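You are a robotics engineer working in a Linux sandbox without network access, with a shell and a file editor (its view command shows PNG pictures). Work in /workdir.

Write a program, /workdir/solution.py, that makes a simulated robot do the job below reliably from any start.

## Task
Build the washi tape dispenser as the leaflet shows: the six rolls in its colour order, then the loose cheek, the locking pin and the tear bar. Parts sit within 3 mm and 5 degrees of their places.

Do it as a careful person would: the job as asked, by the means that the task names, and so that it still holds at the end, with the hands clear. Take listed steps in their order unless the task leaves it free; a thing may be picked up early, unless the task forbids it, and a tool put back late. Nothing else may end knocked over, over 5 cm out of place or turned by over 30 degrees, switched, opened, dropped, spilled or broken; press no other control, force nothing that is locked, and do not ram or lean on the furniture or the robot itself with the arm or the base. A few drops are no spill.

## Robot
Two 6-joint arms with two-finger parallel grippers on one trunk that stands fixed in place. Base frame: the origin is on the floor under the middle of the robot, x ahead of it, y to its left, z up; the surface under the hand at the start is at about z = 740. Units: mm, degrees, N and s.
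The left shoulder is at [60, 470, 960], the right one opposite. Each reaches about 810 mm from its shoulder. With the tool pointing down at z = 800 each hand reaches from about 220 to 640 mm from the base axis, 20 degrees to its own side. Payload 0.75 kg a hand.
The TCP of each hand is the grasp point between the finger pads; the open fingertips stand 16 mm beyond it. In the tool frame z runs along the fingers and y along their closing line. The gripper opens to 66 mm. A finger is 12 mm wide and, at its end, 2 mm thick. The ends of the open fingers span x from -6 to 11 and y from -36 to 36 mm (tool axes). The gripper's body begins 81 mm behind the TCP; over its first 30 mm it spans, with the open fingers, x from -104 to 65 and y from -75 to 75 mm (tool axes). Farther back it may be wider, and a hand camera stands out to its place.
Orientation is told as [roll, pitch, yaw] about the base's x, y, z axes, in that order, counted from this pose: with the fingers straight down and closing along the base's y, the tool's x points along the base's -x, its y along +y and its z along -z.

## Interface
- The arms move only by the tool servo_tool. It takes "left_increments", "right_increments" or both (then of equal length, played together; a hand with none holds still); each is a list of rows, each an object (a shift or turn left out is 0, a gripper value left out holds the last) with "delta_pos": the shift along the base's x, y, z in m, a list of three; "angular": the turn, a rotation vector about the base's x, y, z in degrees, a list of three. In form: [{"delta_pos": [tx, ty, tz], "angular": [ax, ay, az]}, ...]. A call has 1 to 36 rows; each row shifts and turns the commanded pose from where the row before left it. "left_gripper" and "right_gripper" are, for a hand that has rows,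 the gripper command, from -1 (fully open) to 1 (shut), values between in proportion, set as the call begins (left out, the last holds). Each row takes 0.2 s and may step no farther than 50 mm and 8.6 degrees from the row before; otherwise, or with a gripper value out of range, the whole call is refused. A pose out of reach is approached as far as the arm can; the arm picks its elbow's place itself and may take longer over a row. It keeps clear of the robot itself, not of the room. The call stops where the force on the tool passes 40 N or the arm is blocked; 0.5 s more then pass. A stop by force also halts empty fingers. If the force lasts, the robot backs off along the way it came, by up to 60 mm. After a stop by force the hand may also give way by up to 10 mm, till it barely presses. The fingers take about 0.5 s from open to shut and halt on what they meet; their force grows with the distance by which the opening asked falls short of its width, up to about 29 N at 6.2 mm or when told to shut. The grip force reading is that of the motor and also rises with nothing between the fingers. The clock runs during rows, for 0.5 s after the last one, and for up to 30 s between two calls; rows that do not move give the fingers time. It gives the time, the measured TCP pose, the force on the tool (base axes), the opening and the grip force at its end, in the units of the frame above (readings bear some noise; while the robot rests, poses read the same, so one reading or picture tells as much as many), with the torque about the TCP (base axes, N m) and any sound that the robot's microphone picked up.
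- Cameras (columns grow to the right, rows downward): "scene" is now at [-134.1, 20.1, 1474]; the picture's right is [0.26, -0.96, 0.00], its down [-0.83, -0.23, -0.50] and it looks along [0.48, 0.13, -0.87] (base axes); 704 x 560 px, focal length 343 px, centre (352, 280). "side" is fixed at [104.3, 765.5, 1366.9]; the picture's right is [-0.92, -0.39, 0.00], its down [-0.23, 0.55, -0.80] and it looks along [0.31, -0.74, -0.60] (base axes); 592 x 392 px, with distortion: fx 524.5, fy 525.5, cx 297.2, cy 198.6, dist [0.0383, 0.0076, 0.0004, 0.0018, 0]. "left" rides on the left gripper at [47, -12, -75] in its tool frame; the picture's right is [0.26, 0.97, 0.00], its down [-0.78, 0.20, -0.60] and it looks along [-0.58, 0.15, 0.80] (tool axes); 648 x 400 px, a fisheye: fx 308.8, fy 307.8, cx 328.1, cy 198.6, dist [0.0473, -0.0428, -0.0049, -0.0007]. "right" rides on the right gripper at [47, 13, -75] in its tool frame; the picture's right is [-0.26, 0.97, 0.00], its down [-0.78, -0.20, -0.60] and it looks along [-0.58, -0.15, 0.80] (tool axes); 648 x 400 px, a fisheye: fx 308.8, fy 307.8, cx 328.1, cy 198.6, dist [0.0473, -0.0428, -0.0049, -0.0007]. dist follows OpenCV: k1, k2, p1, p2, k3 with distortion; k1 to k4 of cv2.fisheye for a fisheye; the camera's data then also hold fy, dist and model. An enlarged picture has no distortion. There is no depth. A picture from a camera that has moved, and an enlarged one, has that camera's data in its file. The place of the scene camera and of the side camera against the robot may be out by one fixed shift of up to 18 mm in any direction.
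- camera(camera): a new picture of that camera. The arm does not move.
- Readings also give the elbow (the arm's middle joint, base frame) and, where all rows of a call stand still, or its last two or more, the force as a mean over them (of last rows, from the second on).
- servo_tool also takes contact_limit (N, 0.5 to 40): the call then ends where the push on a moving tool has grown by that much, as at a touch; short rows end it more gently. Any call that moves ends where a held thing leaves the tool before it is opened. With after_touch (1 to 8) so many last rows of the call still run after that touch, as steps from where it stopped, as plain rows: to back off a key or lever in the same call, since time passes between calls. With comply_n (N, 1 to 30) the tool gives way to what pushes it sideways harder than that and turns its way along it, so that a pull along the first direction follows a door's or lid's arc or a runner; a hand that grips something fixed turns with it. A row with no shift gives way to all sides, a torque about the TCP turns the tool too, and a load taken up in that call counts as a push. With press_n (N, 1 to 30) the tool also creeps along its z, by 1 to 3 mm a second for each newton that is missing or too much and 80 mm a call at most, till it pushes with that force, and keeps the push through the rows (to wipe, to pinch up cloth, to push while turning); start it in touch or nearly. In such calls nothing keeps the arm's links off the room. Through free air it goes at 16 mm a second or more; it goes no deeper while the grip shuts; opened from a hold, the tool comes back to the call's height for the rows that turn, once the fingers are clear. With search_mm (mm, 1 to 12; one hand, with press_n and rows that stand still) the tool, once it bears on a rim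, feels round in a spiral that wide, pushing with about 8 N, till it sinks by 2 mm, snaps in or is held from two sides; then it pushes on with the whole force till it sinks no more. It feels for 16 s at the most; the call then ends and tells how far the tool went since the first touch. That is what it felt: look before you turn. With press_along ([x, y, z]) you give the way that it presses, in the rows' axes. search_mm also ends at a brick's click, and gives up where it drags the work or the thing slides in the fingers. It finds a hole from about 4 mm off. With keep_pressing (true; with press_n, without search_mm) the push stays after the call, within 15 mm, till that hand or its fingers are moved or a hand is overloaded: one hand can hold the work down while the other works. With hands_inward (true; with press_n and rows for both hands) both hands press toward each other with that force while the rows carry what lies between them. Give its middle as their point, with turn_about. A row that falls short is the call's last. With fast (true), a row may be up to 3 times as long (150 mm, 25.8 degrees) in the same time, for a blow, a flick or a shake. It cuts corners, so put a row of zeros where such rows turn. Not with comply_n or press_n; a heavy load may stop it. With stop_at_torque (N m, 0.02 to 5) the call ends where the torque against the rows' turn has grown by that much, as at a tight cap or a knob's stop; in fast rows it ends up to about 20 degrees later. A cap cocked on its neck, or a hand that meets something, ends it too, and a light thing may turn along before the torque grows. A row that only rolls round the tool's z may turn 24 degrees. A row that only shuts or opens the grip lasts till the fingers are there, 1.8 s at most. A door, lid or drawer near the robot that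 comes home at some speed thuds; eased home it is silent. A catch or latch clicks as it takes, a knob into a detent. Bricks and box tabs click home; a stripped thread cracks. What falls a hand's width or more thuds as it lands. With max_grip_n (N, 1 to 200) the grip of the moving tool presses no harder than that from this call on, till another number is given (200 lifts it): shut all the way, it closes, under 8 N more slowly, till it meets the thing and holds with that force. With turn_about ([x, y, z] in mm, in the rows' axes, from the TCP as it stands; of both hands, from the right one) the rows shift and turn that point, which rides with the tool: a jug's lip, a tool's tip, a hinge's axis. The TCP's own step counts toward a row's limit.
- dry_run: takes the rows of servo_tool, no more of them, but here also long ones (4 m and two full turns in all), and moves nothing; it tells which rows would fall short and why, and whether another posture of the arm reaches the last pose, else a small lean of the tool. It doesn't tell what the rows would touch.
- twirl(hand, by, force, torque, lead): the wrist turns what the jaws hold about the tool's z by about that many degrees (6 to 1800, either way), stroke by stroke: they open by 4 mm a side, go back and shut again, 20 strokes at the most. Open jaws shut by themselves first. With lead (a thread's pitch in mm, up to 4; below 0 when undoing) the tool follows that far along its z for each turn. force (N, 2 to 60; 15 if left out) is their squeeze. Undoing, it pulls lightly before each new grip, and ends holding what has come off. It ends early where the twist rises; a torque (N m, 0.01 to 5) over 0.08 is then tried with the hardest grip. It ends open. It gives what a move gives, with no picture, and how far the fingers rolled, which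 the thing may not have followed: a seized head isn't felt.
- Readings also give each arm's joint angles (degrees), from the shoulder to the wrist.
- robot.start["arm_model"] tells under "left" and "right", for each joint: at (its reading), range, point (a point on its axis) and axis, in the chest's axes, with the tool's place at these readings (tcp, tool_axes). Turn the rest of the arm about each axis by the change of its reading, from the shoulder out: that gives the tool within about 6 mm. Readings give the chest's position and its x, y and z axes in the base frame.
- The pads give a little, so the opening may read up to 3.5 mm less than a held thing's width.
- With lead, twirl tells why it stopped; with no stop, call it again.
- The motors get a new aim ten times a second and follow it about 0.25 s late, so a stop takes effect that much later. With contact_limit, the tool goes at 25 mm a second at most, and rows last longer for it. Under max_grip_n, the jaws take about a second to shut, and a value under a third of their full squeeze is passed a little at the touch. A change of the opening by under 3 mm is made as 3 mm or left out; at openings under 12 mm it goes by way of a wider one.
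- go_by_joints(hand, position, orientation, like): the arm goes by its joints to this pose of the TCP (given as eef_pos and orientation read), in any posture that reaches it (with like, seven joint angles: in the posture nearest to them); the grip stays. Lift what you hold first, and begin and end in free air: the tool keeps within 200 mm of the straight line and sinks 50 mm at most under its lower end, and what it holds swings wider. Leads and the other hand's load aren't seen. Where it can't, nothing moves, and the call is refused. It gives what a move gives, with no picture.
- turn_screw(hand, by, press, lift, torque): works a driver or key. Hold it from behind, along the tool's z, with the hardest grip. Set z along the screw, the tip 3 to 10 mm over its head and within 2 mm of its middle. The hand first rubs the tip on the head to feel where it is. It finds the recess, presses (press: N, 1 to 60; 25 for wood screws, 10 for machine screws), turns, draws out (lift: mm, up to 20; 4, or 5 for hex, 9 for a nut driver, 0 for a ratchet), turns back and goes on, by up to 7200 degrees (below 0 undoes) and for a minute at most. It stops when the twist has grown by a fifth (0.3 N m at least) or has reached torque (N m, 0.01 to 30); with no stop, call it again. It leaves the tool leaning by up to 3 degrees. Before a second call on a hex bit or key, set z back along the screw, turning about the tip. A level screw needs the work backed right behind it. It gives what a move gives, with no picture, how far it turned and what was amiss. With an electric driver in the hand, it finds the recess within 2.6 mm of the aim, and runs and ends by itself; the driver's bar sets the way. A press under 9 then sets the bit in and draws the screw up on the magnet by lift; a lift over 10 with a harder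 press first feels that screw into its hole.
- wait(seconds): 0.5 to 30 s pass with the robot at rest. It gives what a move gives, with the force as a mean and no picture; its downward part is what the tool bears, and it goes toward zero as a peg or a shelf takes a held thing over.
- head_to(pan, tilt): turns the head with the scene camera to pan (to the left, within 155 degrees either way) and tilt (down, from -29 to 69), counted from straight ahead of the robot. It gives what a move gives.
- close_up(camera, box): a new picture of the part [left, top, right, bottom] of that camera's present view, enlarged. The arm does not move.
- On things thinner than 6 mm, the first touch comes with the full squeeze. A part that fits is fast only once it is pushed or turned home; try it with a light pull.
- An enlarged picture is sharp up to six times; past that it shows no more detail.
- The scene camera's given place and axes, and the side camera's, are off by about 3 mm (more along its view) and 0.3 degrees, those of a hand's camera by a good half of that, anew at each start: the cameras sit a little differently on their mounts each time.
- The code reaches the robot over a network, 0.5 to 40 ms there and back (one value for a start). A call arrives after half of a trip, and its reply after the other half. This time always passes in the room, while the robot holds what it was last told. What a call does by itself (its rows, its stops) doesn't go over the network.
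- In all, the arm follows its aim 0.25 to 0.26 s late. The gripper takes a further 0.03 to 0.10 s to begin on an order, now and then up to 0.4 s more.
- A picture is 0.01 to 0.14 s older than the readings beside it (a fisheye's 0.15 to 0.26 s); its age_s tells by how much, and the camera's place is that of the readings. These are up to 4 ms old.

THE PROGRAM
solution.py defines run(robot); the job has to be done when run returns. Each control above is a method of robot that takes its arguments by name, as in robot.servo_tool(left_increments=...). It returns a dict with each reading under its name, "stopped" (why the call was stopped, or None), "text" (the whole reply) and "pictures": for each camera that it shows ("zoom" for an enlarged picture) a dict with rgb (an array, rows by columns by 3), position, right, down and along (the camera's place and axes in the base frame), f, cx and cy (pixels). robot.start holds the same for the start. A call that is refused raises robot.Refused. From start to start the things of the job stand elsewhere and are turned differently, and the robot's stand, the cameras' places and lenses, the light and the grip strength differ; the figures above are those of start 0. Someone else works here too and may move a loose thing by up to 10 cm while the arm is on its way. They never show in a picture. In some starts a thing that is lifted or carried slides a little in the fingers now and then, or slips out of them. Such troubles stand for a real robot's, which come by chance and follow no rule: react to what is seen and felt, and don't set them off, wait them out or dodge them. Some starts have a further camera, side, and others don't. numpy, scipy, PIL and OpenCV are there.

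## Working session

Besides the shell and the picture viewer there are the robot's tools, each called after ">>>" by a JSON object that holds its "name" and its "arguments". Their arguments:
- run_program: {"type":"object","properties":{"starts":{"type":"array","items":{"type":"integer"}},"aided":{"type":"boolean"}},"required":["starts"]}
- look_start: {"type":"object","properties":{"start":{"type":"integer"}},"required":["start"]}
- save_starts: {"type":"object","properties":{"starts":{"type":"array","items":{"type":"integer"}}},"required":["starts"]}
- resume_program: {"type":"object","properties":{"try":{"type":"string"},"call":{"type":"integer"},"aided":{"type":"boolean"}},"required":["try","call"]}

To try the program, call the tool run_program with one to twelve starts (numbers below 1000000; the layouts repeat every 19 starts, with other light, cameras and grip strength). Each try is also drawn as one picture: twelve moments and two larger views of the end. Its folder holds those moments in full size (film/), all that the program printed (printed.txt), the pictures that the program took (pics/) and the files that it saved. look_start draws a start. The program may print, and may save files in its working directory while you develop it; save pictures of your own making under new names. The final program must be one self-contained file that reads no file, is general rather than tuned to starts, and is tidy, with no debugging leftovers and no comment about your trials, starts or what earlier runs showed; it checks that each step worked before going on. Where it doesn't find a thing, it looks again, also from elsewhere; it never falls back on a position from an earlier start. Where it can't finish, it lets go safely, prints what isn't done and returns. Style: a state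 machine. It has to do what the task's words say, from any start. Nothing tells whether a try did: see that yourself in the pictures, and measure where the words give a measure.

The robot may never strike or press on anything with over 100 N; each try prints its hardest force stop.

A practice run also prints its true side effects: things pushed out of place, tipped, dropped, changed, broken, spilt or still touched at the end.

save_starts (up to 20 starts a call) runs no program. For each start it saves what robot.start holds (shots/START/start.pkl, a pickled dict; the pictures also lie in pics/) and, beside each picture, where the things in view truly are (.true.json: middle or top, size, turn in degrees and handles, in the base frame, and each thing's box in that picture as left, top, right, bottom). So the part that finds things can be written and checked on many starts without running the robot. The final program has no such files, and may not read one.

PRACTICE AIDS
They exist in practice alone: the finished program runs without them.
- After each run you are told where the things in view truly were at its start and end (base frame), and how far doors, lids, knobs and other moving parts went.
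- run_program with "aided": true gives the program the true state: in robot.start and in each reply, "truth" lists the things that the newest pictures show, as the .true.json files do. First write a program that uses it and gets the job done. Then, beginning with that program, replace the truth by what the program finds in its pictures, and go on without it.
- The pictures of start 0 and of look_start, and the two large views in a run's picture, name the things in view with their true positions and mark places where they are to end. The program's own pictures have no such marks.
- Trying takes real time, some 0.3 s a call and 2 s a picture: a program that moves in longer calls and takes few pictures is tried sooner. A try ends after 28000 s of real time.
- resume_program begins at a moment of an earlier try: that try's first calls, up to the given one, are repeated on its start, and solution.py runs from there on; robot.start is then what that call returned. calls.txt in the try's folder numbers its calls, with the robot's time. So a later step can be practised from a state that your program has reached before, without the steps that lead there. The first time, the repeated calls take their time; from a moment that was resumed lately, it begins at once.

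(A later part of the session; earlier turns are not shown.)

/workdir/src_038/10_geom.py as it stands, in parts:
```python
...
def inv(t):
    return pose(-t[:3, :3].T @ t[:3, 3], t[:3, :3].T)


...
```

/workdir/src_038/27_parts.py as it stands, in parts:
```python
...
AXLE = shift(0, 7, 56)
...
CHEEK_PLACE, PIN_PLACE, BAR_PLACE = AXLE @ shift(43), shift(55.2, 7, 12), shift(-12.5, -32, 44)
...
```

>>> {"name": "run_program", "arguments": {"starts": [206,204,211,193,179,183,226,201,191,175,178,181]}}

```text
start 206: the program ran to its end; ended at 1047 s after 684 calls; force stops 0; side effects: none; picture: runs/038_start206/film.png
truly, at the start (base frame, mm): dispenser stand middle [528.0, -29.0, 782.0], turned 63.0 degrees; washi roll middle [411.0, -292.0, 767.0], turned -94.0 degrees; washi roll middle [337.0, 183.0, 767.0], turned -91.0 degrees; washi roll middle [340.0, 293.0, 767.0], turned -91.0 degrees; washi roll middle [407.0, -347.0, 767.0], turned -94.0 degrees; washi roll middle [339.0, 238.0, 767.0], turned -91.0 degrees; washi roll middle [414.0, -237.0, 767.0], turned -94.0 degrees; loose cheek middle [535.0, -258.0, 776.0], turned -82.0 degrees; locking pin middle [477.0, 238.0, 790.0], turned -77.0 degrees; tear bar middle [455.0, 334.0, 776.0], turned -77.0 degrees; roll rest middle [339.0, 238.0, 745.0], turned -91.0 degrees; parts block middle [460.0, 312.0, 753.0], turned -77.0 degrees; roll rest middle [411.0, -292.0, 745.0], turned -94.0 degrees
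truly, at the end (base frame, mm): dispenser stand middle [348.0, -11.0, 782.0], turned 63.0 degrees; washi roll middle [319.0, -54.0, 794.0], turned 153.0 degrees; washi roll middle [325.0, -40.0, 794.0], turned -27.0 degrees; washi roll middle [332.0, -27.0, 794.0], turned -27.0 degrees; washi roll middle [340.0, -12.0, 794.0], turned 144.0 degrees; washi roll middle [347.0, 3.0, 794.0], turned 153.0 degrees; washi roll middle [354.0, 17.0, 794.0], turned -27.0 degrees; loose cheek middle [371.0, 26.0, 788.0], turned 63.0 degrees; locking pin middle [367.0, 42.0, 798.0], turned -69.0 degrees; tear bar middle [371.0, -36.0, 800.0], turned -117.0 degrees; roll rest middle [408.0, -291.0, 745.0], turned -93.0 degrees; parts block middle [459.0, 312.0, 753.0], turned -78.0 degrees; roll rest middle [338.0, 238.0, 745.0], turned -90.0 degrees
The dispenser is built.

start 204: the program ran to its end; ended at 1079 s after 735 calls; force stops 0; side effects: none; picture: runs/038_start204/film.png
truly, at the start (base frame, mm): dispenser stand middle [513.0, 42.0, 782.0], turned -19.0 degrees; washi roll middle [609.0, -238.0, 767.0], turned -58.0 degrees; washi roll middle [312.0, 20.0, 767.0], turned -43.0 degrees; washi roll middle [232.0, 95.0, 767.0], turned -43.0 degrees; washi roll middle [638.0, -285.0, 767.0], turned -58.0 degrees; washi roll middle [272.0, 57.0, 767.0], turned -43.0 degrees; washi roll middle [579.0, -192.0, 767.0], turned -58.0 degrees; loose cheek middle [688.0, -113.0, 776.0], turned -28.0 degrees; locking pin middle [457.0, 299.0, 790.0], turned -22.0 degrees; tear bar middle [366.0, 336.0, 776.0], turned -22.0 degrees; roll rest middle [272.0, 57.0, 745.0], turned -43.0 degrees; parts block middle [387.0, 327.0, 753.0], turned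 -22.0 degrees
truly, at the end (base frame, mm): dispenser stand middle [477.0, 18.0, 782.0], turned -19.0 degrees; washi roll middle [430.0, 41.0, 794.0], turned 71.0 degrees; washi roll middle [446.0, 36.0, 794.0], turned 71.0 degrees; washi roll middle [461.0, 31.0, 794.0], turned 71.0 degrees; washi roll middle [476.0, 26.0, 794.0], turned 71.0 degrees; washi roll middle [490.0, 21.0, 794.0], turned 71.0 degrees; washi roll middle [505.0, 16.0, 794.0], turned 71.0 degrees; loose cheek middle [517.0, 1.0, 788.0], turned -19.0 degrees; locking pin middle [532.0, 6.0, 798.0], turned 45.0 degrees; tear bar middle [454.0, -8.0, 800.0], turned -19.0 degrees; parts block middle [387.0, 327.0, 753.0], turned -22.0 degrees
pick: the fingers are held up at the red roll
The dispenser is built.

start 211: the program ran to its end; ended at 911 s after 633 calls; force stops 0; side effects: none; picture: runs/038_start211/film.png
truly, at the start (base frame, mm): dispenser stand middle [497.0, 44.0, 782.0], turned -81.0 degrees; washi roll middle [556.0, -206.0, 767.0], turned -75.0 degrees; washi roll middle [347.0, 129.0, 767.0], turned -14.0 degrees; washi roll middle [240.0, 155.0, 767.0], turned -14.0 degrees; washi roll middle [570.0, -259.0, 767.0], turned -75.0 degrees; washi roll middle [293.0, 142.0, 767.0], turned -14.0 degrees; washi roll middle [541.0, -153.0, 767.0], turned -75.0 degrees; loose cheek middle [647.0, -92.0, 776.0], turned -49.0 degrees; locking pin middle [448.0, 203.0, 790.0], turned -42.0 degrees; tear bar middle [375.0, 268.0, 776.0], turned -42.0 degrees; roll rest middle [293.0, 142.0, 745.0], turned -14.0 degrees; parts block middle [392.0, 253.0, 753.0], turned -42.0 degrees; roll rest middle [556.0, -206.0, 745.0], turned -75.0 degrees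; leaflet middle [603.0, 331.0, 873.0], turned -31.0 degrees
truly, at the end (base frame, mm): dispenser stand middle [446.0, 65.0, 782.0], turned -81.0 degrees; washi roll middle [445.0, 117.0, 794.0], turned 9.0 degrees; washi roll middle [447.0, 102.0, 794.0], turned 9.0 degrees; washi roll middle [450.0, 86.0, 794.0], turned 9.0 degrees; washi roll middle [452.0, 70.0, 794.0], turned 8.0 degrees; washi roll middle [455.0, 55.0, 794.0], turned 9.0 degrees; washi roll middle [457.0, 40.0, 794.0], turned 9.0 degrees; loose cheek middle [450.0, 23.0, 788.0], turned -82.0 degrees; locking pin middle [462.0, 11.0, 798.0], turned 71.0 degrees; tear bar middle [413.0, 72.0, 800.0], turned -81.0 degrees; parts block middle [392.0, 253.0, 753.0], turned -42.0 degrees; leaflet middle [603.0, 331.0, 873.0], turned -31.0 degrees; roll rest middle [293.0, 144.0, 745.0], turned -14.0 degrees
The dispenser is built.

start 193: the program ran to its end; ended at 1010 s after 702 calls; force stops 0; side effects: none; picture: runs/038_start193/film.png
truly, at the start (base frame, mm): dispenser stand middle [387.0, -21.0, 782.0], turned -48.0 degrees; washi roll middle [243.0, -319.0, 767.0], turned -79.0 degrees; washi roll middle [266.0, 126.0, 767.0], turned -82.0 degrees; washi roll middle [251.0, 235.0, 767.0], turned -82.0 degrees; washi roll middle [254.0, -373.0, 767.0], turned -79.0 degrees; washi roll middle [258.0, 180.0, 767.0], turned -82.0 degrees; washi roll middle [233.0, -265.0, 767.0], turned -79.0 degrees; loose cheek middle [435.0, -264.0, 776.0], turned -101.0 degrees; locking pin middle [388.0, 171.0, 790.0], turned -90.0 degrees; tear bar middle [389.0, 269.0, 776.0], turned -90.0 degrees; roll rest middle [258.0, 180.0, 745.0], turned -82.0 degrees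; parts block middle [389.0, 246.0, 753.0], turned -90.0 degrees; roll rest middle [243.0, -319.0, 745.0], turned -79.0 degrees; leaflet middle [673.0, -35.0, 873.0], turned -83.0 degrees
truly, at the end (base frame, mm): dispenser stand middle [372.0, 11.0, 782.0], turned -47.0 degrees; washi roll middle [341.0, 54.0, 794.0], turned 43.0 degrees; washi roll middle [352.0, 42.0, 794.0], turned 43.0 degrees; washi roll middle [364.0, 30.0, 794.0], turned -137.0 degrees; washi roll middle [375.0, 19.0, 794.0], turned 43.0 degrees; washi roll middle [385.0, 8.0, 794.0], turned -137.0 degrees; washi roll middle [396.0, -3.0, 794.0], turned 44.0 degrees; loose cheek middle [399.0, -22.0, 788.0], turned -47.0 degrees; locking pin middle [415.0, -25.0, 798.0], turned 28.0 degrees; tear bar middle [340.0, -2.0, 800.0], turned 133.0 degrees; roll rest middle [245.0, -319.0, 745.0], turned -81.0 degrees; parts block middle [389.0, 246.0, 753.0], turned -90.0 degrees; roll rest middle [258.0, 180.0, 745.0], turned -83.0 degrees
The dispenser is built.

start 179: the program ran to its end; ended at 965 s after 668 calls; force stops 0; side effects: none; picture: runs/038_start179/film.png
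truly, at the start (base frame, mm): dispenser stand middle [470.0, 52.0, 782.0], turned 10.0 degrees; washi roll middle [383.0, -336.0, 767.0], turned -108.0 degrees; washi roll middle [343.0, 256.0, 767.0], turned -58.0 degrees; washi roll middle [285.0, 350.0, 767.0], turned -58.0 degrees; washi roll middle [366.0, -389.0, 767.0], turned -108.0 degrees; washi roll middle [314.0, 303.0, 767.0], turned -58.0 degrees; washi roll middle [399.0, -284.0, 767.0], turned -108.0 degrees; loose cheek middle [389.0, -179.0, 776.0], turned -63.0 degrees; locking pin middle [484.0, 171.0, 790.0], turned -98.0 degrees; tear bar middle [498.0, 268.0, 776.0], turned -98.0 degrees; parts block middle [495.0, 246.0, 753.0], turned -98.0 degrees; roll rest middle [314.0, 303.0, 745.0], turned -58.0 degrees; roll rest middle [383.0, -336.0, 745.0], turned -108.0 degrees
truly, at the end (base frame, mm): dispenser stand middle [351.0, -12.0, 782.0], turned 10.0 degrees; washi roll middle [298.0, -14.0, 794.0], turned 100.0 degrees; washi roll middle [313.0, -12.0, 794.0], turned -80.0 degrees; washi roll middle [330.0, -9.0, 794.0], turned -80.0 degrees; washi roll middle [344.0, -6.0, 794.0], turned 100.0 degrees; washi roll middle [361.0, -3.0, 794.0], turned -80.0 degrees; washi roll middle [376.0, -1.0, 794.0], turned 100.0 degrees; loose cheek middle [394.0, -9.0, 788.0], turned 9.0 degrees; locking pin middle [405.0, 3.0, 798.0], turned -12.0 degrees; tear bar middle [344.0, -46.0, 800.0], turned 9.0 degrees; roll rest middle [315.0, 304.0, 745.0], turned -59.0 degrees; roll rest middle [385.0, -337.0, 745.0], turned -107.0 degrees; parts block middle [495.0, 246.0, 753.0], turned -98.0 degrees
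The dispenser is built.

start 183: the program ran to its end; ended at 1035 s after 716 calls; force stops 0; side effects: none; picture: runs/038_start183/film.png
truly, at the start (base frame, mm): dispenser stand middle [425.0, -2.0, 782.0], turned 94.0 degrees; washi roll middle [314.0, -252.0, 767.0], turned -94.0 degrees; washi roll middle [300.0, 215.0, 767.0], turned -66.0 degrees; washi roll middle [255.0, 315.0, 767.0], turned -66.0 degrees; washi roll middle [310.0, -306.0, 767.0], turned -94.0 degrees; washi roll middle [277.0, 265.0, 767.0], turned -66.0 degrees; washi roll middle [318.0, -197.0, 767.0], turned -94.0 degrees; loose cheek middle [557.0, -176.0, 776.0], turned -99.0 degrees; locking pin middle [477.0, 157.0, 790.0], turned -99.0 degrees; tear bar middle [492.0, 254.0, 776.0], turned -99.0 degrees; roll rest middle [314.0, -252.0, 745.0], turned -94.0 degrees; roll rest middle [277.0, 265.0, 745.0], turned -66.0 degrees; parts block middle [489.0, 232.0, 753.0], turned -99.0 degrees; leaflet middle [690.0, 87.0, 873.0], turned -99.0 degrees
truly, at the end (base frame, mm): dispenser stand middle [312.0, -26.0, 782.0], turned 95.0 degrees; washi roll middle [309.0, -78.0, 794.0], turned 5.0 degrees; washi roll middle [308.0, -62.0, 794.0], turned 5.0 degrees; washi roll middle [307.0, -47.0, 794.0], turned -175.0 degrees; washi roll middle [305.0, -32.0, 794.0], turned 5.0 degrees; washi roll middle [304.0, -15.0, 794.0], turned 6.0 degrees; washi roll middle [302.0, 0.0, 794.0], turned 5.0 degrees; loose cheek middle [311.0, 18.0, 788.0], turned 95.0 degrees; locking pin middle [300.0, 28.0, 798.0], turned -159.0 degrees; tear bar middle [344.0, -35.0, 800.0], turned 95.0 degrees; roll rest middle [281.0, 267.0, 745.0], turned -64.0 degrees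; roll rest middle [314.0, -252.0, 745.0], turned -95.0 degrees; parts block middle [487.0, 232.0, 753.0], turned -99.0 degrees
The dispenser is built.

start 226: the program ran to its end; ended at 1031 s after 688 calls; force stops 0; side effects: none; picture: runs/038_start226/film.png
truly, at the start (base frame, mm): dispenser stand middle [378.0, 53.0, 782.0], turned 82.0 degrees; washi roll middle [232.0, -125.0, 767.0], turned -92.0 degrees; washi roll middle [271.0, 302.0, 767.0], turned -69.0 degrees; washi roll middle [232.0, 405.0, 767.0], turned -69.0 degrees; washi roll middle [230.0, -180.0, 767.0], turned -92.0 degrees; washi roll middle [252.0, 353.0, 767.0], turned -69.0 degrees; washi roll middle [233.0, -70.0, 767.0], turned -92.0 degrees; loose cheek middle [512.0, -142.0, 776.0], turned -64.0 degrees; locking pin middle [452.0, 333.0, 790.0], turned -91.0 degrees; tear bar middle [453.0, 431.0, 776.0], turned -91.0 degrees; roll rest middle [232.0, -125.0, 745.0], turned -92.0 degrees; roll rest middle [252.0, 353.0, 745.0], turned -69.0 degrees; parts block middle [453.0, 409.0, 753.0], turned -91.0 degrees; leaflet middle [652.0, 166.0, 873.0], turned -94.0 degrees
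truly, at the end (base frame, mm): dispenser stand middle [342.0, -26.0, 782.0], turned 83.0 degrees; washi roll middle [329.0, -76.0, 794.0], turned -7.0 degrees; washi roll middle [331.0, -60.0, 794.0], turned 174.0 degrees; washi roll middle [332.0, -45.0, 794.0], turned 174.0 degrees; washi roll middle [334.0, -29.0, 794.0], turned -7.0 degrees; washi roll middle [336.0, -13.0, 794.0], turned 173.0 degrees; washi roll middle [338.0, 2.0, 794.0], turned -7.0 degrees; loose cheek middle [350.0, 17.0, 788.0], turned 83.0 degrees; locking pin middle [341.0, 31.0, 798.0], turned -113.0 degrees; tear bar middle [373.0, -43.0, 800.0], turned -97.0 degrees; roll rest middle [251.0, 353.0, 745.0], turned -69.0 degrees; parts block middle [453.0, 409.0, 753.0], turned -91.0 degrees; roll rest middle [231.0, -124.0, 745.0], turned -92.0 degrees
The dispenser is built.

start 201: the program ran to its end; ended at 916 s after 653 calls; force stops 0; side effects: none; picture: runs/038_start201/film.png
truly, at the start (base frame, mm): dispenser stand middle [498.0, 59.0, 782.0], turned -76.0 degrees; washi roll middle [256.0, -111.0, 767.0], turned -114.0 degrees; washi roll middle [285.0, 160.0, 767.0], turned -124.0 degrees; washi roll middle [347.0, 251.0, 767.0], turned -124.0 degrees; washi roll middle [233.0, -161.0, 767.0], turned -115.0 degrees; washi roll middle [316.0, 205.0, 767.0], turned -124.0 degrees; washi roll middle [279.0, -61.0, 767.0], turned -114.0 degrees; loose cheek middle [372.0, -202.0, 776.0], turned -124.0 degrees; locking pin middle [517.0, 291.0, 790.0], turned -76.0 degrees; tear bar middle [493.0, 386.0, 776.0], turned -76.0 degrees; roll rest middle [256.0, -111.0, 745.0], turned -114.0 degrees; roll rest middle [316.0, 205.0, 745.0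], turned -124.0 degrees; parts block middle [498.0, 364.0, 753.0], turned -76.0 degrees
truly, at the end (base frame, mm): dispenser stand middle [397.0, 76.0, 782.0], turned -76.0 degrees; washi roll middle [391.0, 128.0, 794.0], turned 14.0 degrees; washi roll middle [395.0, 113.0, 794.0], turned 14.0 degrees; washi roll middle [399.0, 98.0, 794.0], turned 14.0 degrees; washi roll middle [402.0, 82.0, 794.0], turned 14.0 degrees; washi roll middle [406.0, 66.0, 794.0], turned 14.0 degrees; washi roll middle [410.0, 51.0, 794.0], turned 14.0 degrees; loose cheek middle [403.0, 33.0, 788.0], turned -77.0 degrees; locking pin middle [416.0, 23.0, 798.0], turned 26.0 degrees; tear bar middle [362.0, 79.0, 800.0], turned 103.0 degrees; parts block middle [496.0, 364.0, 753.0], turned -76.0 degrees; roll rest middle [314.0, 207.0, 745.0], turned -125.0 degrees; roll rest middle [261.0, -113.0, 745.0], turned -114.0 degrees
The dispenser is built.

start 191: the program ran to its end; ended at 855 s after 571 calls; force stops 0; side effects: none; picture: runs/038_start191/film.png
truly, at the start (base frame, mm): dispenser stand middle [354.0, 106.0, 782.0], turned -93.0 degrees; washi roll middle [290.0, -133.0, 767.0], turned -116.0 degrees; washi roll middle [301.0, 322.0, 767.0], turned -62.0 degrees; washi roll middle [249.0, 419.0, 767.0], turned -62.0 degrees; washi roll middle [266.0, -183.0, 767.0], turned -116.0 degrees; washi roll middle [275.0, 370.0, 767.0], turned -62.0 degrees; washi roll middle [314.0, -84.0, 767.0], turned -116.0 degrees; loose cheek middle [472.0, -116.0, 776.0], turned -80.0 degrees; locking pin middle [384.0, 258.0, 790.0], turned -117.0 degrees; tear bar middle [428.0, 345.0, 776.0], turned -117.0 degrees; roll rest middle [290.0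, -133.0, 745.0], turned -116.0 degrees; parts block middle [418.0, 325.0, 753.0], turned -117.0 degrees; roll rest middle [275.0, 370.0, 745.0], turned -62.0 degrees; leaflet middle [659.0, 93.0, 873.0], turned -89.0 degrees
truly, at the end (base frame, mm): dispenser stand middle [354.0, 106.0, 782.0], turned -93.0 degrees; washi roll middle [364.0, 158.0, 794.0], turned -3.0 degrees; washi roll middle [363.0, 143.0, 794.0], turned -3.0 degrees; washi roll middle [362.0, 126.0, 794.0], turned -3.0 degrees; washi roll middle [361.0, 111.0, 794.0], turned -3.0 degrees; washi roll middle [360.0, 95.0, 794.0], turned -3.0 degrees; washi roll middle [360.0, 79.0, 794.0], turned -3.0 degrees; loose cheek middle [348.0, 64.0, 788.0], turned -93.0 degrees; locking pin middle [357.0, 51.0, 798.0], turned -96.0 degrees; tear bar middle [322.0, 121.0, 800.0], turned 86.0 degrees; roll rest middle [278.0, 372.0, 745.0], turned -62.0 degrees; parts block middle [418.0, 325.0, 753.0], turned -117.0 degrees; roll rest middle [290.0, -134.0, 745.0], turned -116.0 degrees
The dispenser is built.

start 175: the program ran to its end; ended at 1057 s after 697 calls; force stops 0; side effects: none; picture: runs/038_start175/film.png
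truly, at the start (base frame, mm): dispenser stand middle [393.0, 107.0, 782.0], turned 69.0 degrees; washi roll middle [379.0, -223.0, 767.0], turned -71.0 degrees; washi roll middle [439.0, 326.0, 767.0], turned -109.0 degrees; washi roll middle [476.0, 430.0, 767.0], turned -109.0 degrees; washi roll middle [397.0, -275.0, 767.0], turned -71.0 degrees; washi roll middle [458.0, 378.0, 767.0], turned -109.0 degrees; washi roll middle [361.0, -171.0, 767.0], turned -71.0 degrees; loose cheek middle [530.0, -145.0, 776.0], turned -111.0 degrees; locking pin middle [582.0, 164.0, 790.0], turned -82.0 degrees; tear bar middle [568.0, 261.0, 776.0], turned -82.0 degrees; roll rest middle [379.0, -223.0, 745.0], turned -71.0 degrees; parts block middle [572.0, 239.0, 753.0], turned -82.0 degrees; roll rest middle [458.0, 378.0, 745.0], turned -109.0 degrees
truly, at the end (base frame, mm): dispenser stand middle [363.0, -10.0, 782.0], turned 69.0 degrees; washi roll middle [338.0, -56.0, 794.0], turned -21.0 degrees; washi roll middle [343.0, -42.0, 794.0], turned -21.0 degrees; washi roll middle [349.0, -26.0, 794.0], turned -21.0 degrees; washi roll middle [355.0, -11.0, 794.0], turned -20.0 degrees; washi roll middle [361.0, 3.0, 794.0], turned -21.0 degrees; washi roll middle [366.0, 17.0, 794.0], turned -21.0 degrees; loose cheek middle [381.0, 29.0, 788.0], turned 69.0 degrees; locking pin middle [376.0, 44.0, 798.0], turned 162.0 degrees; tear bar middle [389.0, -33.0, 800.0], turned -111.0 degrees; roll rest middle [462.0, 376.0, 745.0], turned -110.0 degrees; roll rest middle [375.0, -225.0, 745.0], turned -71.0 degrees; parts block middle [571.0, 239.0, 753.0], turned -82.0 degrees
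The dispenser is built.

start 178: the program ran to its end; ended at 937 s after 664 calls; force stops 0; side effects: none; picture: runs/038_start178/film.png
truly, at the start (base frame, mm): dispenser stand middle [451.0, 55.0, 782.0], turned 94.0 degrees; washi roll middle [338.0, -257.0, 767.0], turned -114.0 degrees; washi roll middle [309.0, 214.0, 767.0], turned -94.0 degrees; washi roll middle [317.0, 324.0, 767.0], turned -94.0 degrees; washi roll middle [316.0, -307.0, 767.0], turned -114.0 degrees; washi roll middle [313.0, 269.0, 767.0], turned -94.0 degrees; washi roll middle [360.0, -207.0, 767.0], turned -114.0 degrees; loose cheek middle [396.0, -111.0, 776.0], turned -98.0 degrees; locking pin middle [556.0, 155.0, 790.0], turned -92.0 degrees; tear bar middle [559.0, 253.0, 776.0], turned -92.0 degrees; roll rest middle [313.0, 269.0, 745.0], turned -94.0 degrees; parts block middle [558.0, 230.0, 753.0], turned -92.0 degrees; roll rest middle [338.0, -257.0, 745.0], turned -114.0 degrees; leaflet middle [726.0, -55.0, 873.0], turned -95.0 degrees
truly, at the end (base frame, mm): dispenser stand middle [314.0, 11.0, 782.0], turned 95.0 degrees; washi roll middle [312.0, -41.0, 794.0], turned 5.0 degrees; washi roll middle [310.0, -24.0, 794.0], turned 5.0 degrees; washi roll middle [309.0, -9.0, 794.0], turned 5.0 degrees; washi roll middle [308.0, 6.0, 794.0], turned 5.0 degrees; washi roll middle [306.0, 22.0, 794.0], turned 5.0 degrees; washi roll middle [305.0, 37.0, 794.0], turned 5.0 degrees; loose cheek middle [314.0, 54.0, 788.0], turned 95.0 degrees; locking pin middle [302.0, 66.0, 798.0], turned 155.0 degrees; tear bar middle [347.0, 2.0, 800.0], turned -85.0 degrees; roll rest middle [312.0, 269.0, 745.0], turned -93.0 degrees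; roll rest middle [339.0, -258.0, 745.0], turned -114.0 degrees; parts block middle [558.0, 230.0, 753.0], turned -91.0 degrees
The dispenser is built.

start 181: the program ran to its end; ended at 853 s after 567 calls; force stops 0; side effects: none; picture: runs/038_start181/film.png
truly, at the start (base frame, mm): dispenser stand middle [466.0, 13.0, 782.0], turned 94.0 degrees; washi roll middle [357.0, -252.0, 767.0], turned -101.0 degrees; washi roll middle [325.0, 210.0, 767.0], turned -90.0 degrees; washi roll middle [326.0, 320.0, 767.0], turned -90.0 degrees; washi roll middle [346.0, -306.0, 767.0], turned -101.0 degrees; washi roll middle [325.0, 265.0, 767.0], turned -90.0 degrees; washi roll middle [367.0, -198.0, 767.0], turned -101.0 degrees; loose cheek middle [479.0, -204.0, 776.0], turned -107.0 degrees; locking pin middle [506.0, 194.0, 790.0], turned -98.0 degrees; tear bar middle [520.0, 291.0, 776.0], turned -98.0 degrees; roll rest middle [357.0, -252.0, 745.0], turned -101.0 degrees; roll rest middle [325.0, 265.0, 745.0], turned -90.0 degrees; parts block middle [516.0, 269.0, 753.0], turned -98.0 degrees
truly, at the end (base frame, mm): dispenser stand middle [333.0, -32.0, 782.0], turned 94.0 degrees; washi roll middle [330.0, -84.0, 794.0], turned 4.0 degrees; washi roll middle [329.0, -68.0, 794.0], turned 4.0 degrees; washi roll middle [328.0, -53.0, 794.0], turned -176.0 degrees; washi roll middle [327.0, -38.0, 794.0], turned 4.0 degrees; washi roll middle [325.0, -21.0, 794.0], turned 4.0 degrees; washi roll middle [324.0, -6.0, 794.0], turned 4.0 degrees; loose cheek middle [333.0, 11.0, 788.0], turned 94.0 degrees; locking pin middle [322.0, 23.0, 798.0], turned -139.0 degrees; tear bar middle [367.0, -43.0, 800.0], turned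 -86.0 degrees; roll rest middle [328.0, 266.0, 745.0], turned -91.0 degrees; roll rest middle [354.0, -252.0, 745.0], turned -101.0 degrees; parts block middle [517.0, 269.0, 753.0], turned -98.0 degrees
The dispenser is built.
```

View /workdir/runs/038_start206/film.png

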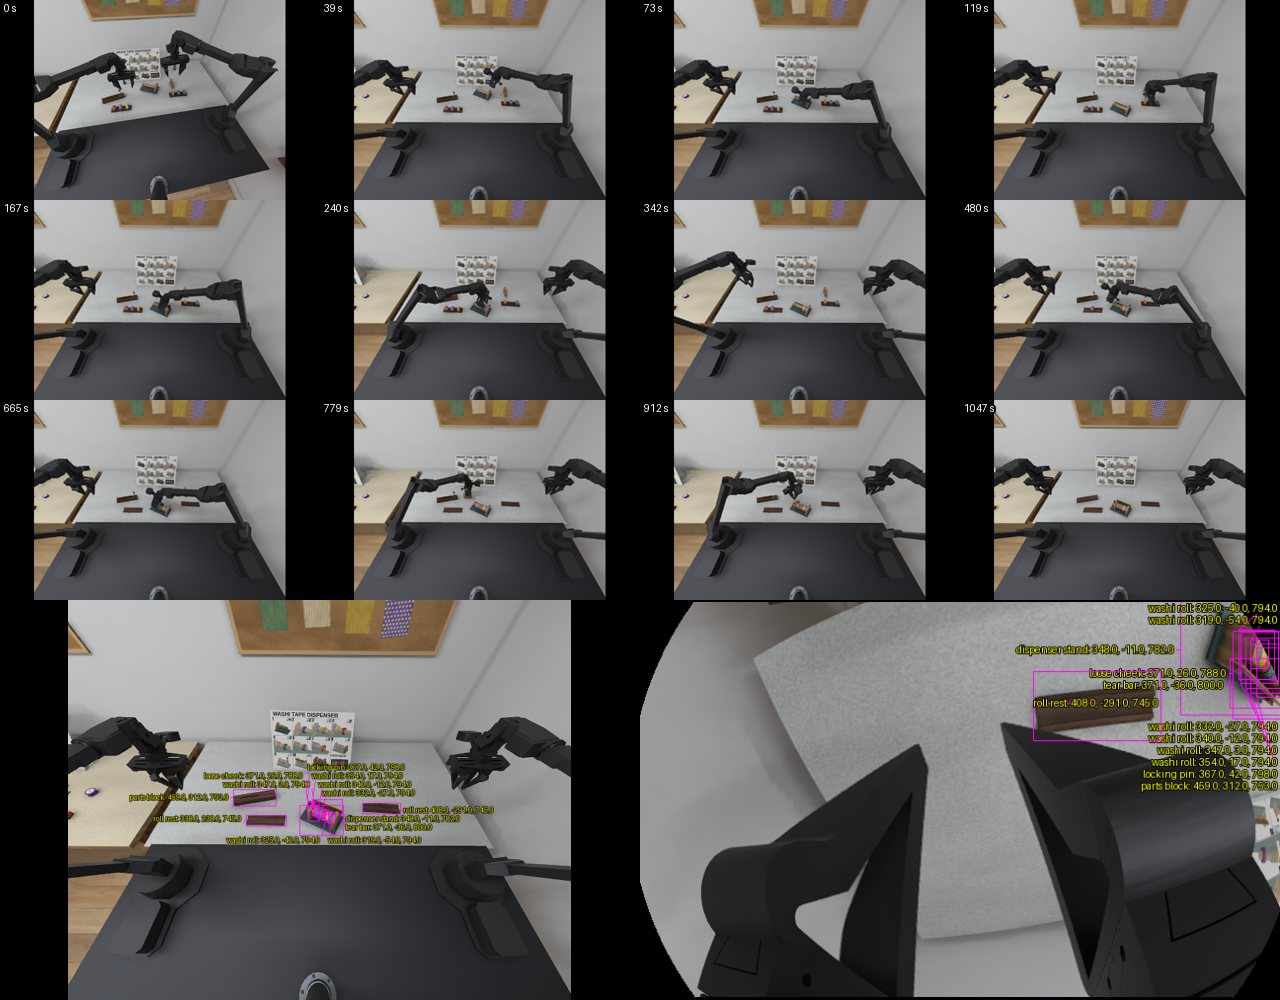

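```bash
cd /workdir && ls runs/038_start206 runs/038_start206/film | head -40; cat runs/038_start*/printed.txt; cat fin.py | head -50; cmp solution.py solution_038.py && echo same
```

```text
runs/038_start206:
calls.txt
film
film.png
pics
printed.txt
solution.py

runs/038_start206/film:
00_0s.png
01_39s.png
02_73s.png
03_119s.png
04_167s.png
05_240s.png
06_342s.png
07_480s.png
08_665s.png
09_779s.png
10_912s.png
11_1047s.png
The dispenser is built.
The dispenser is built.
The dispenser is built.
The dispenser is built.
The dispenser is built.
The dispenser is built.
The dispenser is built.
The dispenser is built.
pick: the fingers are held up at the red roll
The dispenser is built.
The dispenser is built.
The dispenser is built.
The dispenser is built.
import sys,re,glob
for d in sorted(glob.glob(f'/workdir/runs/{sys.argv[1]}_*')):
    L=open(d+'/dev.txt').read().split('\n');l=[x for x in L if ' inspect ' in x and '==' not in x][-1]
    v=re.findall(r'(\w+)(?: roll| bar)? \[ *(-?[\d.]+) +(-?[\d.]+) +(-?[\d.]+)',l)
    print(d.split('start')[1],' '.join('%.1f'%float(x[1]) for x in v),'| false',sum('feel False' in x for x in L),'picks',sum('== pick' in x for x in L),'low',[x.split()[2] for x in L if ' look ' in x and any(float(s)<0.6 for s in re.findall(r' (\d\.\d\d)/',x)[:1])])
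same
```

```bash
cd /workdir && cat > chk38.py <<'E'
import numpy as np, solution as S
D={206:((348,-11,63),[(319,-54),(325,-40),(332,-27),(340,-12),(347,3),(354,17)],(371,26,788,63),(367,42,798),(371,-36,800,-117)),
204:((477,18,-19),[(430,41),(446,36),(461,31),(476,26),(490,21),(505,16)],(517,1,788,-19),(532,6,798),(454,-8,800,-19)),
211:((446,65,-81),[(445,117),(447,102),(450,86),(452,70),(455,55),(457,40)],(450,23,788,-82),(462,11,798),(413,72,800,-81)),
193:((372,11,-47),[(341,54),(352,42),(364,30),(375,19),(385,8),(396,-3)],(399,-22,788,-47),(415,-25,798),(340,-2,800,133)),
179:((351,-12,10),[(298,-14),(313,-12),(330,-9),(344,-6),(361,-3),(376,-1)],(394,-9,788,9),(405,3,798),(344,-46,800,9)),
183:((312,-26,95),[(309,-78),(308,-62),(307,-47),(305,-32),(304,-15),(302,0)],(311,18,788,95),(300,28,798),(344,-35,800,95)),
226:((342,-26,83),[(329,-76),(331,-60),(332,-45),(334,-29),(336,-13),(338,2)],(350,17,788,83),(341,31,798),(373,-43,800,-97)),
201:((397,76,-76),[(391,128),(395,113),(399,98),(402,82),(406,66),(410,51)],(403,33,788,-77),(416,23,798),(362,79,800,103)),
191:((354,106,-93),[(364,158),(363,143),(362,126),(361,111),(360,95),(360,79)],(348,64,788,-93),(357,51,798),(322,121,800,86)),
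175:((363,-10,69),[(338,-56),(343,-42),(349,-26),(355,-11),(361,3),(366,17)],(381,29,788,69),(376,44,798),(389,-33,800,-111)),
178:((314,11,95),[(312,-41),(310,-24),(309,-9),(308,6),(306,22),(305,37)],(314,54,788,95),(302,66,798),(347,2,800,-85)),
181:((333,-32,94),[(330,-84),(329,-68),(328,-53),(327,-38),(325,-21),(324,-6)],(333,11,788,94),(322,23,798),(367,-43,800,-86))}
print('roll places',[np.round((S.AXLE@np.linalg.inv(S.AXLE)@p)[:3,3],1).tolist() for p in S.ROLL_PLACES])
print('cheek',S.CHEEK_PLACE[:3,3],'pin',S.PIN_PLACE[:3,3],'bar',S.BAR_PLACE[:3,3])
for k,(st,rolls,ch,pin,bar) in D.items():
    a=np.radians(st[2]);R=np.array([[np.cos(a),np.sin(a)],[-np.sin(a),np.cos(a)]])
    f=lambda p:R@(np.array(p[:2])-st[:2])
    e=[f(r)-p[:2,3] for r,p in zip(rolls,S.ROLL_PLACES)]
    print(k,'rolls off',np.round(np.linalg.norm(e,axis=1),1),'cheek',np.round(f(ch),1),'pin',np.round(f(pin),1),'bar',np.round(f(bar),1))
E
python3 chk38.py; ls runs/038_start206/pics | head -20; ls runs/038_start206/pics | tail -12; ls runs/038_start206/pics | wc -l
```

```text
roll places [[-51.8, 7.0, 54.3], [-36.1, 7.0, 54.3], [-20.4, 7.0, 54.3], [-4.7, 7.0, 54.3], [11.0, 7.0, 54.3], [26.8, 7.0, 54.3]]
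cheek [43.  7. 56.] pin [55.2  7.  12. ] bar [-12.5 -32.   44. ]
206 rolls off [0.8 0.4 1.1 0.4 1.  1. ] cheek [43.4 -3.7] pin [55.8  7.1] bar [-11.8 -31.8]
204 rolls off [0.6 0.9 1.  1.1 0.3 0.4] cheek [43.4 -3.1] pin [55.9  6.6] bar [-13.3 -32.1]
211 rolls off [0.3 0.4 0.4 0.7 0.4 0.3] cheek [42.1 -2.6] pin [55.8  7.4] bar [-12.1 -31.5]
193 rolls off [0.9 0.5 1.  1.1 0.5 1. ] cheek [42.5 -2.8] pin [55.7  6.9] bar [-12.3 -32.3]
179 rolls off [0.8 1.4 0.5 1.2 0.4 0.6] cheek [42.9 -4.5] pin [55.8  5.4] bar [-12.8 -32.3]
183 rolls off [0.6 0.6 0.2 0.9 0.6 0.7] cheek [43.9 -2.8] pin [54.8  7.2] bar [-11.8 -31.1]
226 rolls off [0.6 1.  0.7 0.9 1.3 0.7] cheek [43.7 -2.7] pin [56.5  7.9] bar [-13.1 -32.8]
201 rolls off [0.3 0.3 0.5 0.7 1.1 0.8] cheek [43.2 -4.6] pin [56.   5.6] bar [-11.4 -33.2]
191 rolls off [0.7 1.3 0.1 0.7 0.6 0.4] cheek [42.3 -3.8] pin [54.8  5.9] bar [-13.3 -32.7]
175 rolls off [0.2 1.  0.5 0.9 0.6 0.5] cheek [42.9 -2.8] pin [55.1  7.2] bar [-12.2 -32.5]
178 rolls off [0.5 1.6 0.9 0.6 0.6 0.3] cheek [42.8 -3.7] pin [55.8  7.2] bar [-11.8 -32.1]
181 rolls off [0.4 0.7 0.6 1.1 0.5 0.2] cheek [42.9 -3. ] pin [55.6  7.1] bar [-13.3 -33.1]
000_left.json
000_left.png
000_right.json
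000_right.png
000_scene.json
000_scene.png
000_side.json
000_side.png
006_scene.json
006_scene.png
007_zoom.json
007_zoom.png
008_zoom.json
008_zoom.png
009_zoom.json
009_zoom.png
010_zoom.json
010_zoom.png
012_zoom.json
012_zoom.png
723_zoom.json
723_zoom.png
724_zoom.json
724_zoom.png
736_zoom.json
736_zoom.png
737_zoom.json
737_zoom.png
738_zoom.json
738_zoom.png
739_zoom.json
739_zoom.png
312
```

```bash
cd /workdir && grep -n "class Leaflet" -A75 src/40_world.py | head -110; head -30 runs/038_start206/calls.txt | cut -c1-200; tail -6 runs/038_start206/calls.txt | cut -c1-200
```

```text
215:class Leaflet:
216-    """The sheet on its easel: a title over four by three panels, of which 2 to 7 each add a roll."""
217-
218-    CORNERS = np.array([(x, y) for y in (273, 186, 99) for x in (-200, -100, 0, 100)], float)
219-    INK = np.vstack([[(x, 288) for x in range(-180, 121, 30)], CORNERS[1:7] + (64, -54), CORNERS[1:7] + (88, -9),
220-                     [(-175, 213), (-150, 206), (-125, 206), (20, 44), (45, 54), (50, 35), (75, 31)],
221-                     [(x, y) for x in (112, 150, 190) for y in (28, 69)]])
222-    PAPER = np.vstack([CORNERS[:11] + (50, -9), CORNERS[:11] + (32, -7), CORNERS[[0, 7, 8, 9, 10]] + (14, -81),
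223-                       CORNERS[:8] + (90, -30), [(150, 288), (175, 288), (125, 15), (175, 15), (182, 83)]])
224-
225-    def __init__(self, head, thing):
226-        self.head, self.thing = head, thing
227-
228-    @staticmethod
229-    def on_sheet(points):
230-        return apply(SHEET, np.insert(np.asarray(points, float), 2, 0, axis=-1))
231-
232-    def contrast(self, view, guesses, blur):
233-        """For each (x, y, yaw): how much darker the picture is at the sheet's ink than at its paper."""
234-        shade = cv2.GaussianBlur(view.tone[..., 2], (0, 0), blur * view.f / 1000).clip(-1.0, 0.0)
235-        marks, out = self.on_sheet(np.vstack([self.INK, self.PAPER])), np.zeros(len(guesses))
236-        for yaw in np.unique(guesses[:, 2]):
237-            rows = guesses[:, 2] == yaw
238-            points = apply(turn(z=yaw), marks) + np.insert(guesses[rows, :2], 2, TABLE, axis=1)[:, None]
239-            seen = sample(shade, view.project(points), -0.4)
240-            ink, paper = seen[:, :len(self.INK)], seen[:, len(self.INK):]
241-            out[rows] = paper.mean(1) - ink.mean(1) - paper.std(1) / 2
242-        return out
243-
244-    def search(self, view, around, spans, steps, blur):
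245-        axes = [middle + np.arange(-span, span + 0.1, step) for middle, span, step in zip(around, spans, steps)]
246-        guesses = np.stack(np.meshgrid(*axes), -1).reshape(-1, 3)
247-        scores = self.contrast(view, guesses, blur)
248-        return guesses[scores.argmax()], scores.max()
249-
250-    def find(self):
251-        view = self.head.overview()
252-        best, _ = self.search(view, (620, 50, -90), (280, 500, 80), (8, 8, 5), 5)
253-        best, score = self.search(view, best, (12, 12, 6), (2, 2, 1), 2)
254-        self.thing.put(shift(best[0], best[1], TABLE) @ turn(z=best[2]) if score > 0.3 else None)
255-        return score > 0.3
256-
257-    def read(self):
258-        """The rolls' colours in the order of the panels, or None where they can't be told."""
259-        where = self.thing.pose
260-        view = self.head.enlarged(apply(where, self.on_sheet([(x, y) for x in (-220, 220) for y in (-10, 310)])))
261-        best, _ = self.search(view, (where[0, 3], where[1, 3], yaw_of(where)), (10, 10, 3), (1, 1, 0.5), 2)
262-        self.thing.put(shift(best[0], best[1], TABLE) @ turn(z=best[2]))
263-        patches = [np.mgrid[78:99, -20:1].reshape(2, -1).T, np.mgrid[55:76, -70:-38].reshape(2, -1).T]
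264-        votes = []
265-        for corner in self.CORNERS[1:7]:
266-            pixels = view.project(apply(self.thing.pose, self.on_sheet(corner + np.vstack(patches))))
267-            u, v = np.clip(pixels, 0, view.size - 1).astype(int).T
268-            votes.append(view.share[-len(COLOURS):, v, u].mean(1))
269-        order = [COLOURS[k] for k in np.argmax(votes, 1)]
270-        return order if len(set(order)) == len(COLOURS) and np.max(votes, 1).min() > 0.03 else None
271-
272-
1 7.6 s servo_tool
2 14.6 s servo_tool
3 15.7 s head_to
4 15.8 s camera
5 16.0 s close_up
6 17.8 s close_up
7 18.2 s close_up
8 21.2 s close_up
9 22.3 s close_up
10 23.6 s close_up
11 27.2 s close_up
12 27.5 s close_up
13 27.8 s close_up
14 28.0 s close_up
15 28.3 s close_up
16 29.1 s close_up
17 39.4 s servo_tool
18 41.4 s servo_tool
19 41.8 s close_up
20 44.5 s servo_tool
21 45.6 s servo_tool
22 46.1 s close_up
23 47.5 s servo_tool
24 48.6 s servo_tool
25 49.8 s servo_tool
26 50.9 s servo_tool
27 52.0 s servo_tool
28 53.2 s servo_tool
29 54.3 s servo_tool
30 55.5 s servo_tool
679 1042.3 s servo_tool
680 1045.7 s servo_tool
681 1045.7 s close_up
682 1046.6 s close_up
683 1046.8 s close_up
684 1047.0 s close_up
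```

```bash
cd /workdir && cat > mont38.py <<'E'
import glob,json,sys,numpy as np
from PIL import Image,ImageDraw
from chk38 import D
rows=[]
def pics(d):
    for f in sorted(glob.glob(d+'/pics/*_zoom.json')):
        j=json.load(open(f));yield f,j
for k in D:
    d=f'runs/038_start{k}';P=list(pics(d))
    st=np.array([*D[k][0][:2],790.])
    def aim(j,p):
        v=p-np.array(j['position']);return np.degrees(np.arccos(v@np.array(j['along'])/np.linalg.norm(v)))
    def pix(j,p):
        v=p-np.array(j['position']);z=v@np.array(j['along'])
        return j['cx']+j['f']*(v@np.array(j['right']))/z,j['cy']+j['f']*(v@np.array(j['down']))/z, j['f']/z
    best=None
    for f,j in P[-5:]:
        im=Image.open(f[:-5]+'.png');u,v,s=pix(j,st)
        if 60*s<u<im.width-60*s and 40*s<v<im.height-40*s: best=im.crop((int(u-100*s),int(v-80*s),int(u+100*s),int(v+80*s))).resize((300,240))
    # leaflet: the early zoom with the most white-with-ink, i.e. looking highest
    early=[(f,j) for f,j in P[:16] if j['position'][2]>1300]
    def el(fj):
        f,j=fj;im=Image.open(f[:-5]+'.png')
        r=np.array(j['along'])+np.array(j['right'])*(im.width/2-j['cx'])/j['f']+np.array(j['down'])*(im.height/2-j['cy'])/j['f']
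        return r[2]/np.linalg.norm(r)
    f,j=max(early,key=el);L=Image.open(f[:-5]+'.png');L.thumbnail((620,440))
    t=Image.new('RGB',(930,440));t.paste(L,(0,0));t.paste(best,(625,100));ImageDraw.Draw(t).text((630,20),f'start {k} stand yaw {D[k][0][2]}',fill='white');rows.append(t)
for n in range(3):
    M=Image.new('RGB',(1860,880))
    for i,t in enumerate(rows[4*n:4*n+4]):M.paste(t,((i%2)*930,(i//2)*440))
    M.save(f'pics/order{n}.png')
E
python3 mont38.py >/dev/null; ls -la pics/order*
```

```text
-rw-r--r-- 1 agent agent 1817074 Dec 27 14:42 pics/order0.png
-rw-r--r-- 1 agent agent 1931342 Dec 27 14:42 pics/order1.png
-rw-r--r-- 1 agent agent 1792485 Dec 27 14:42 pics/order2.png
```

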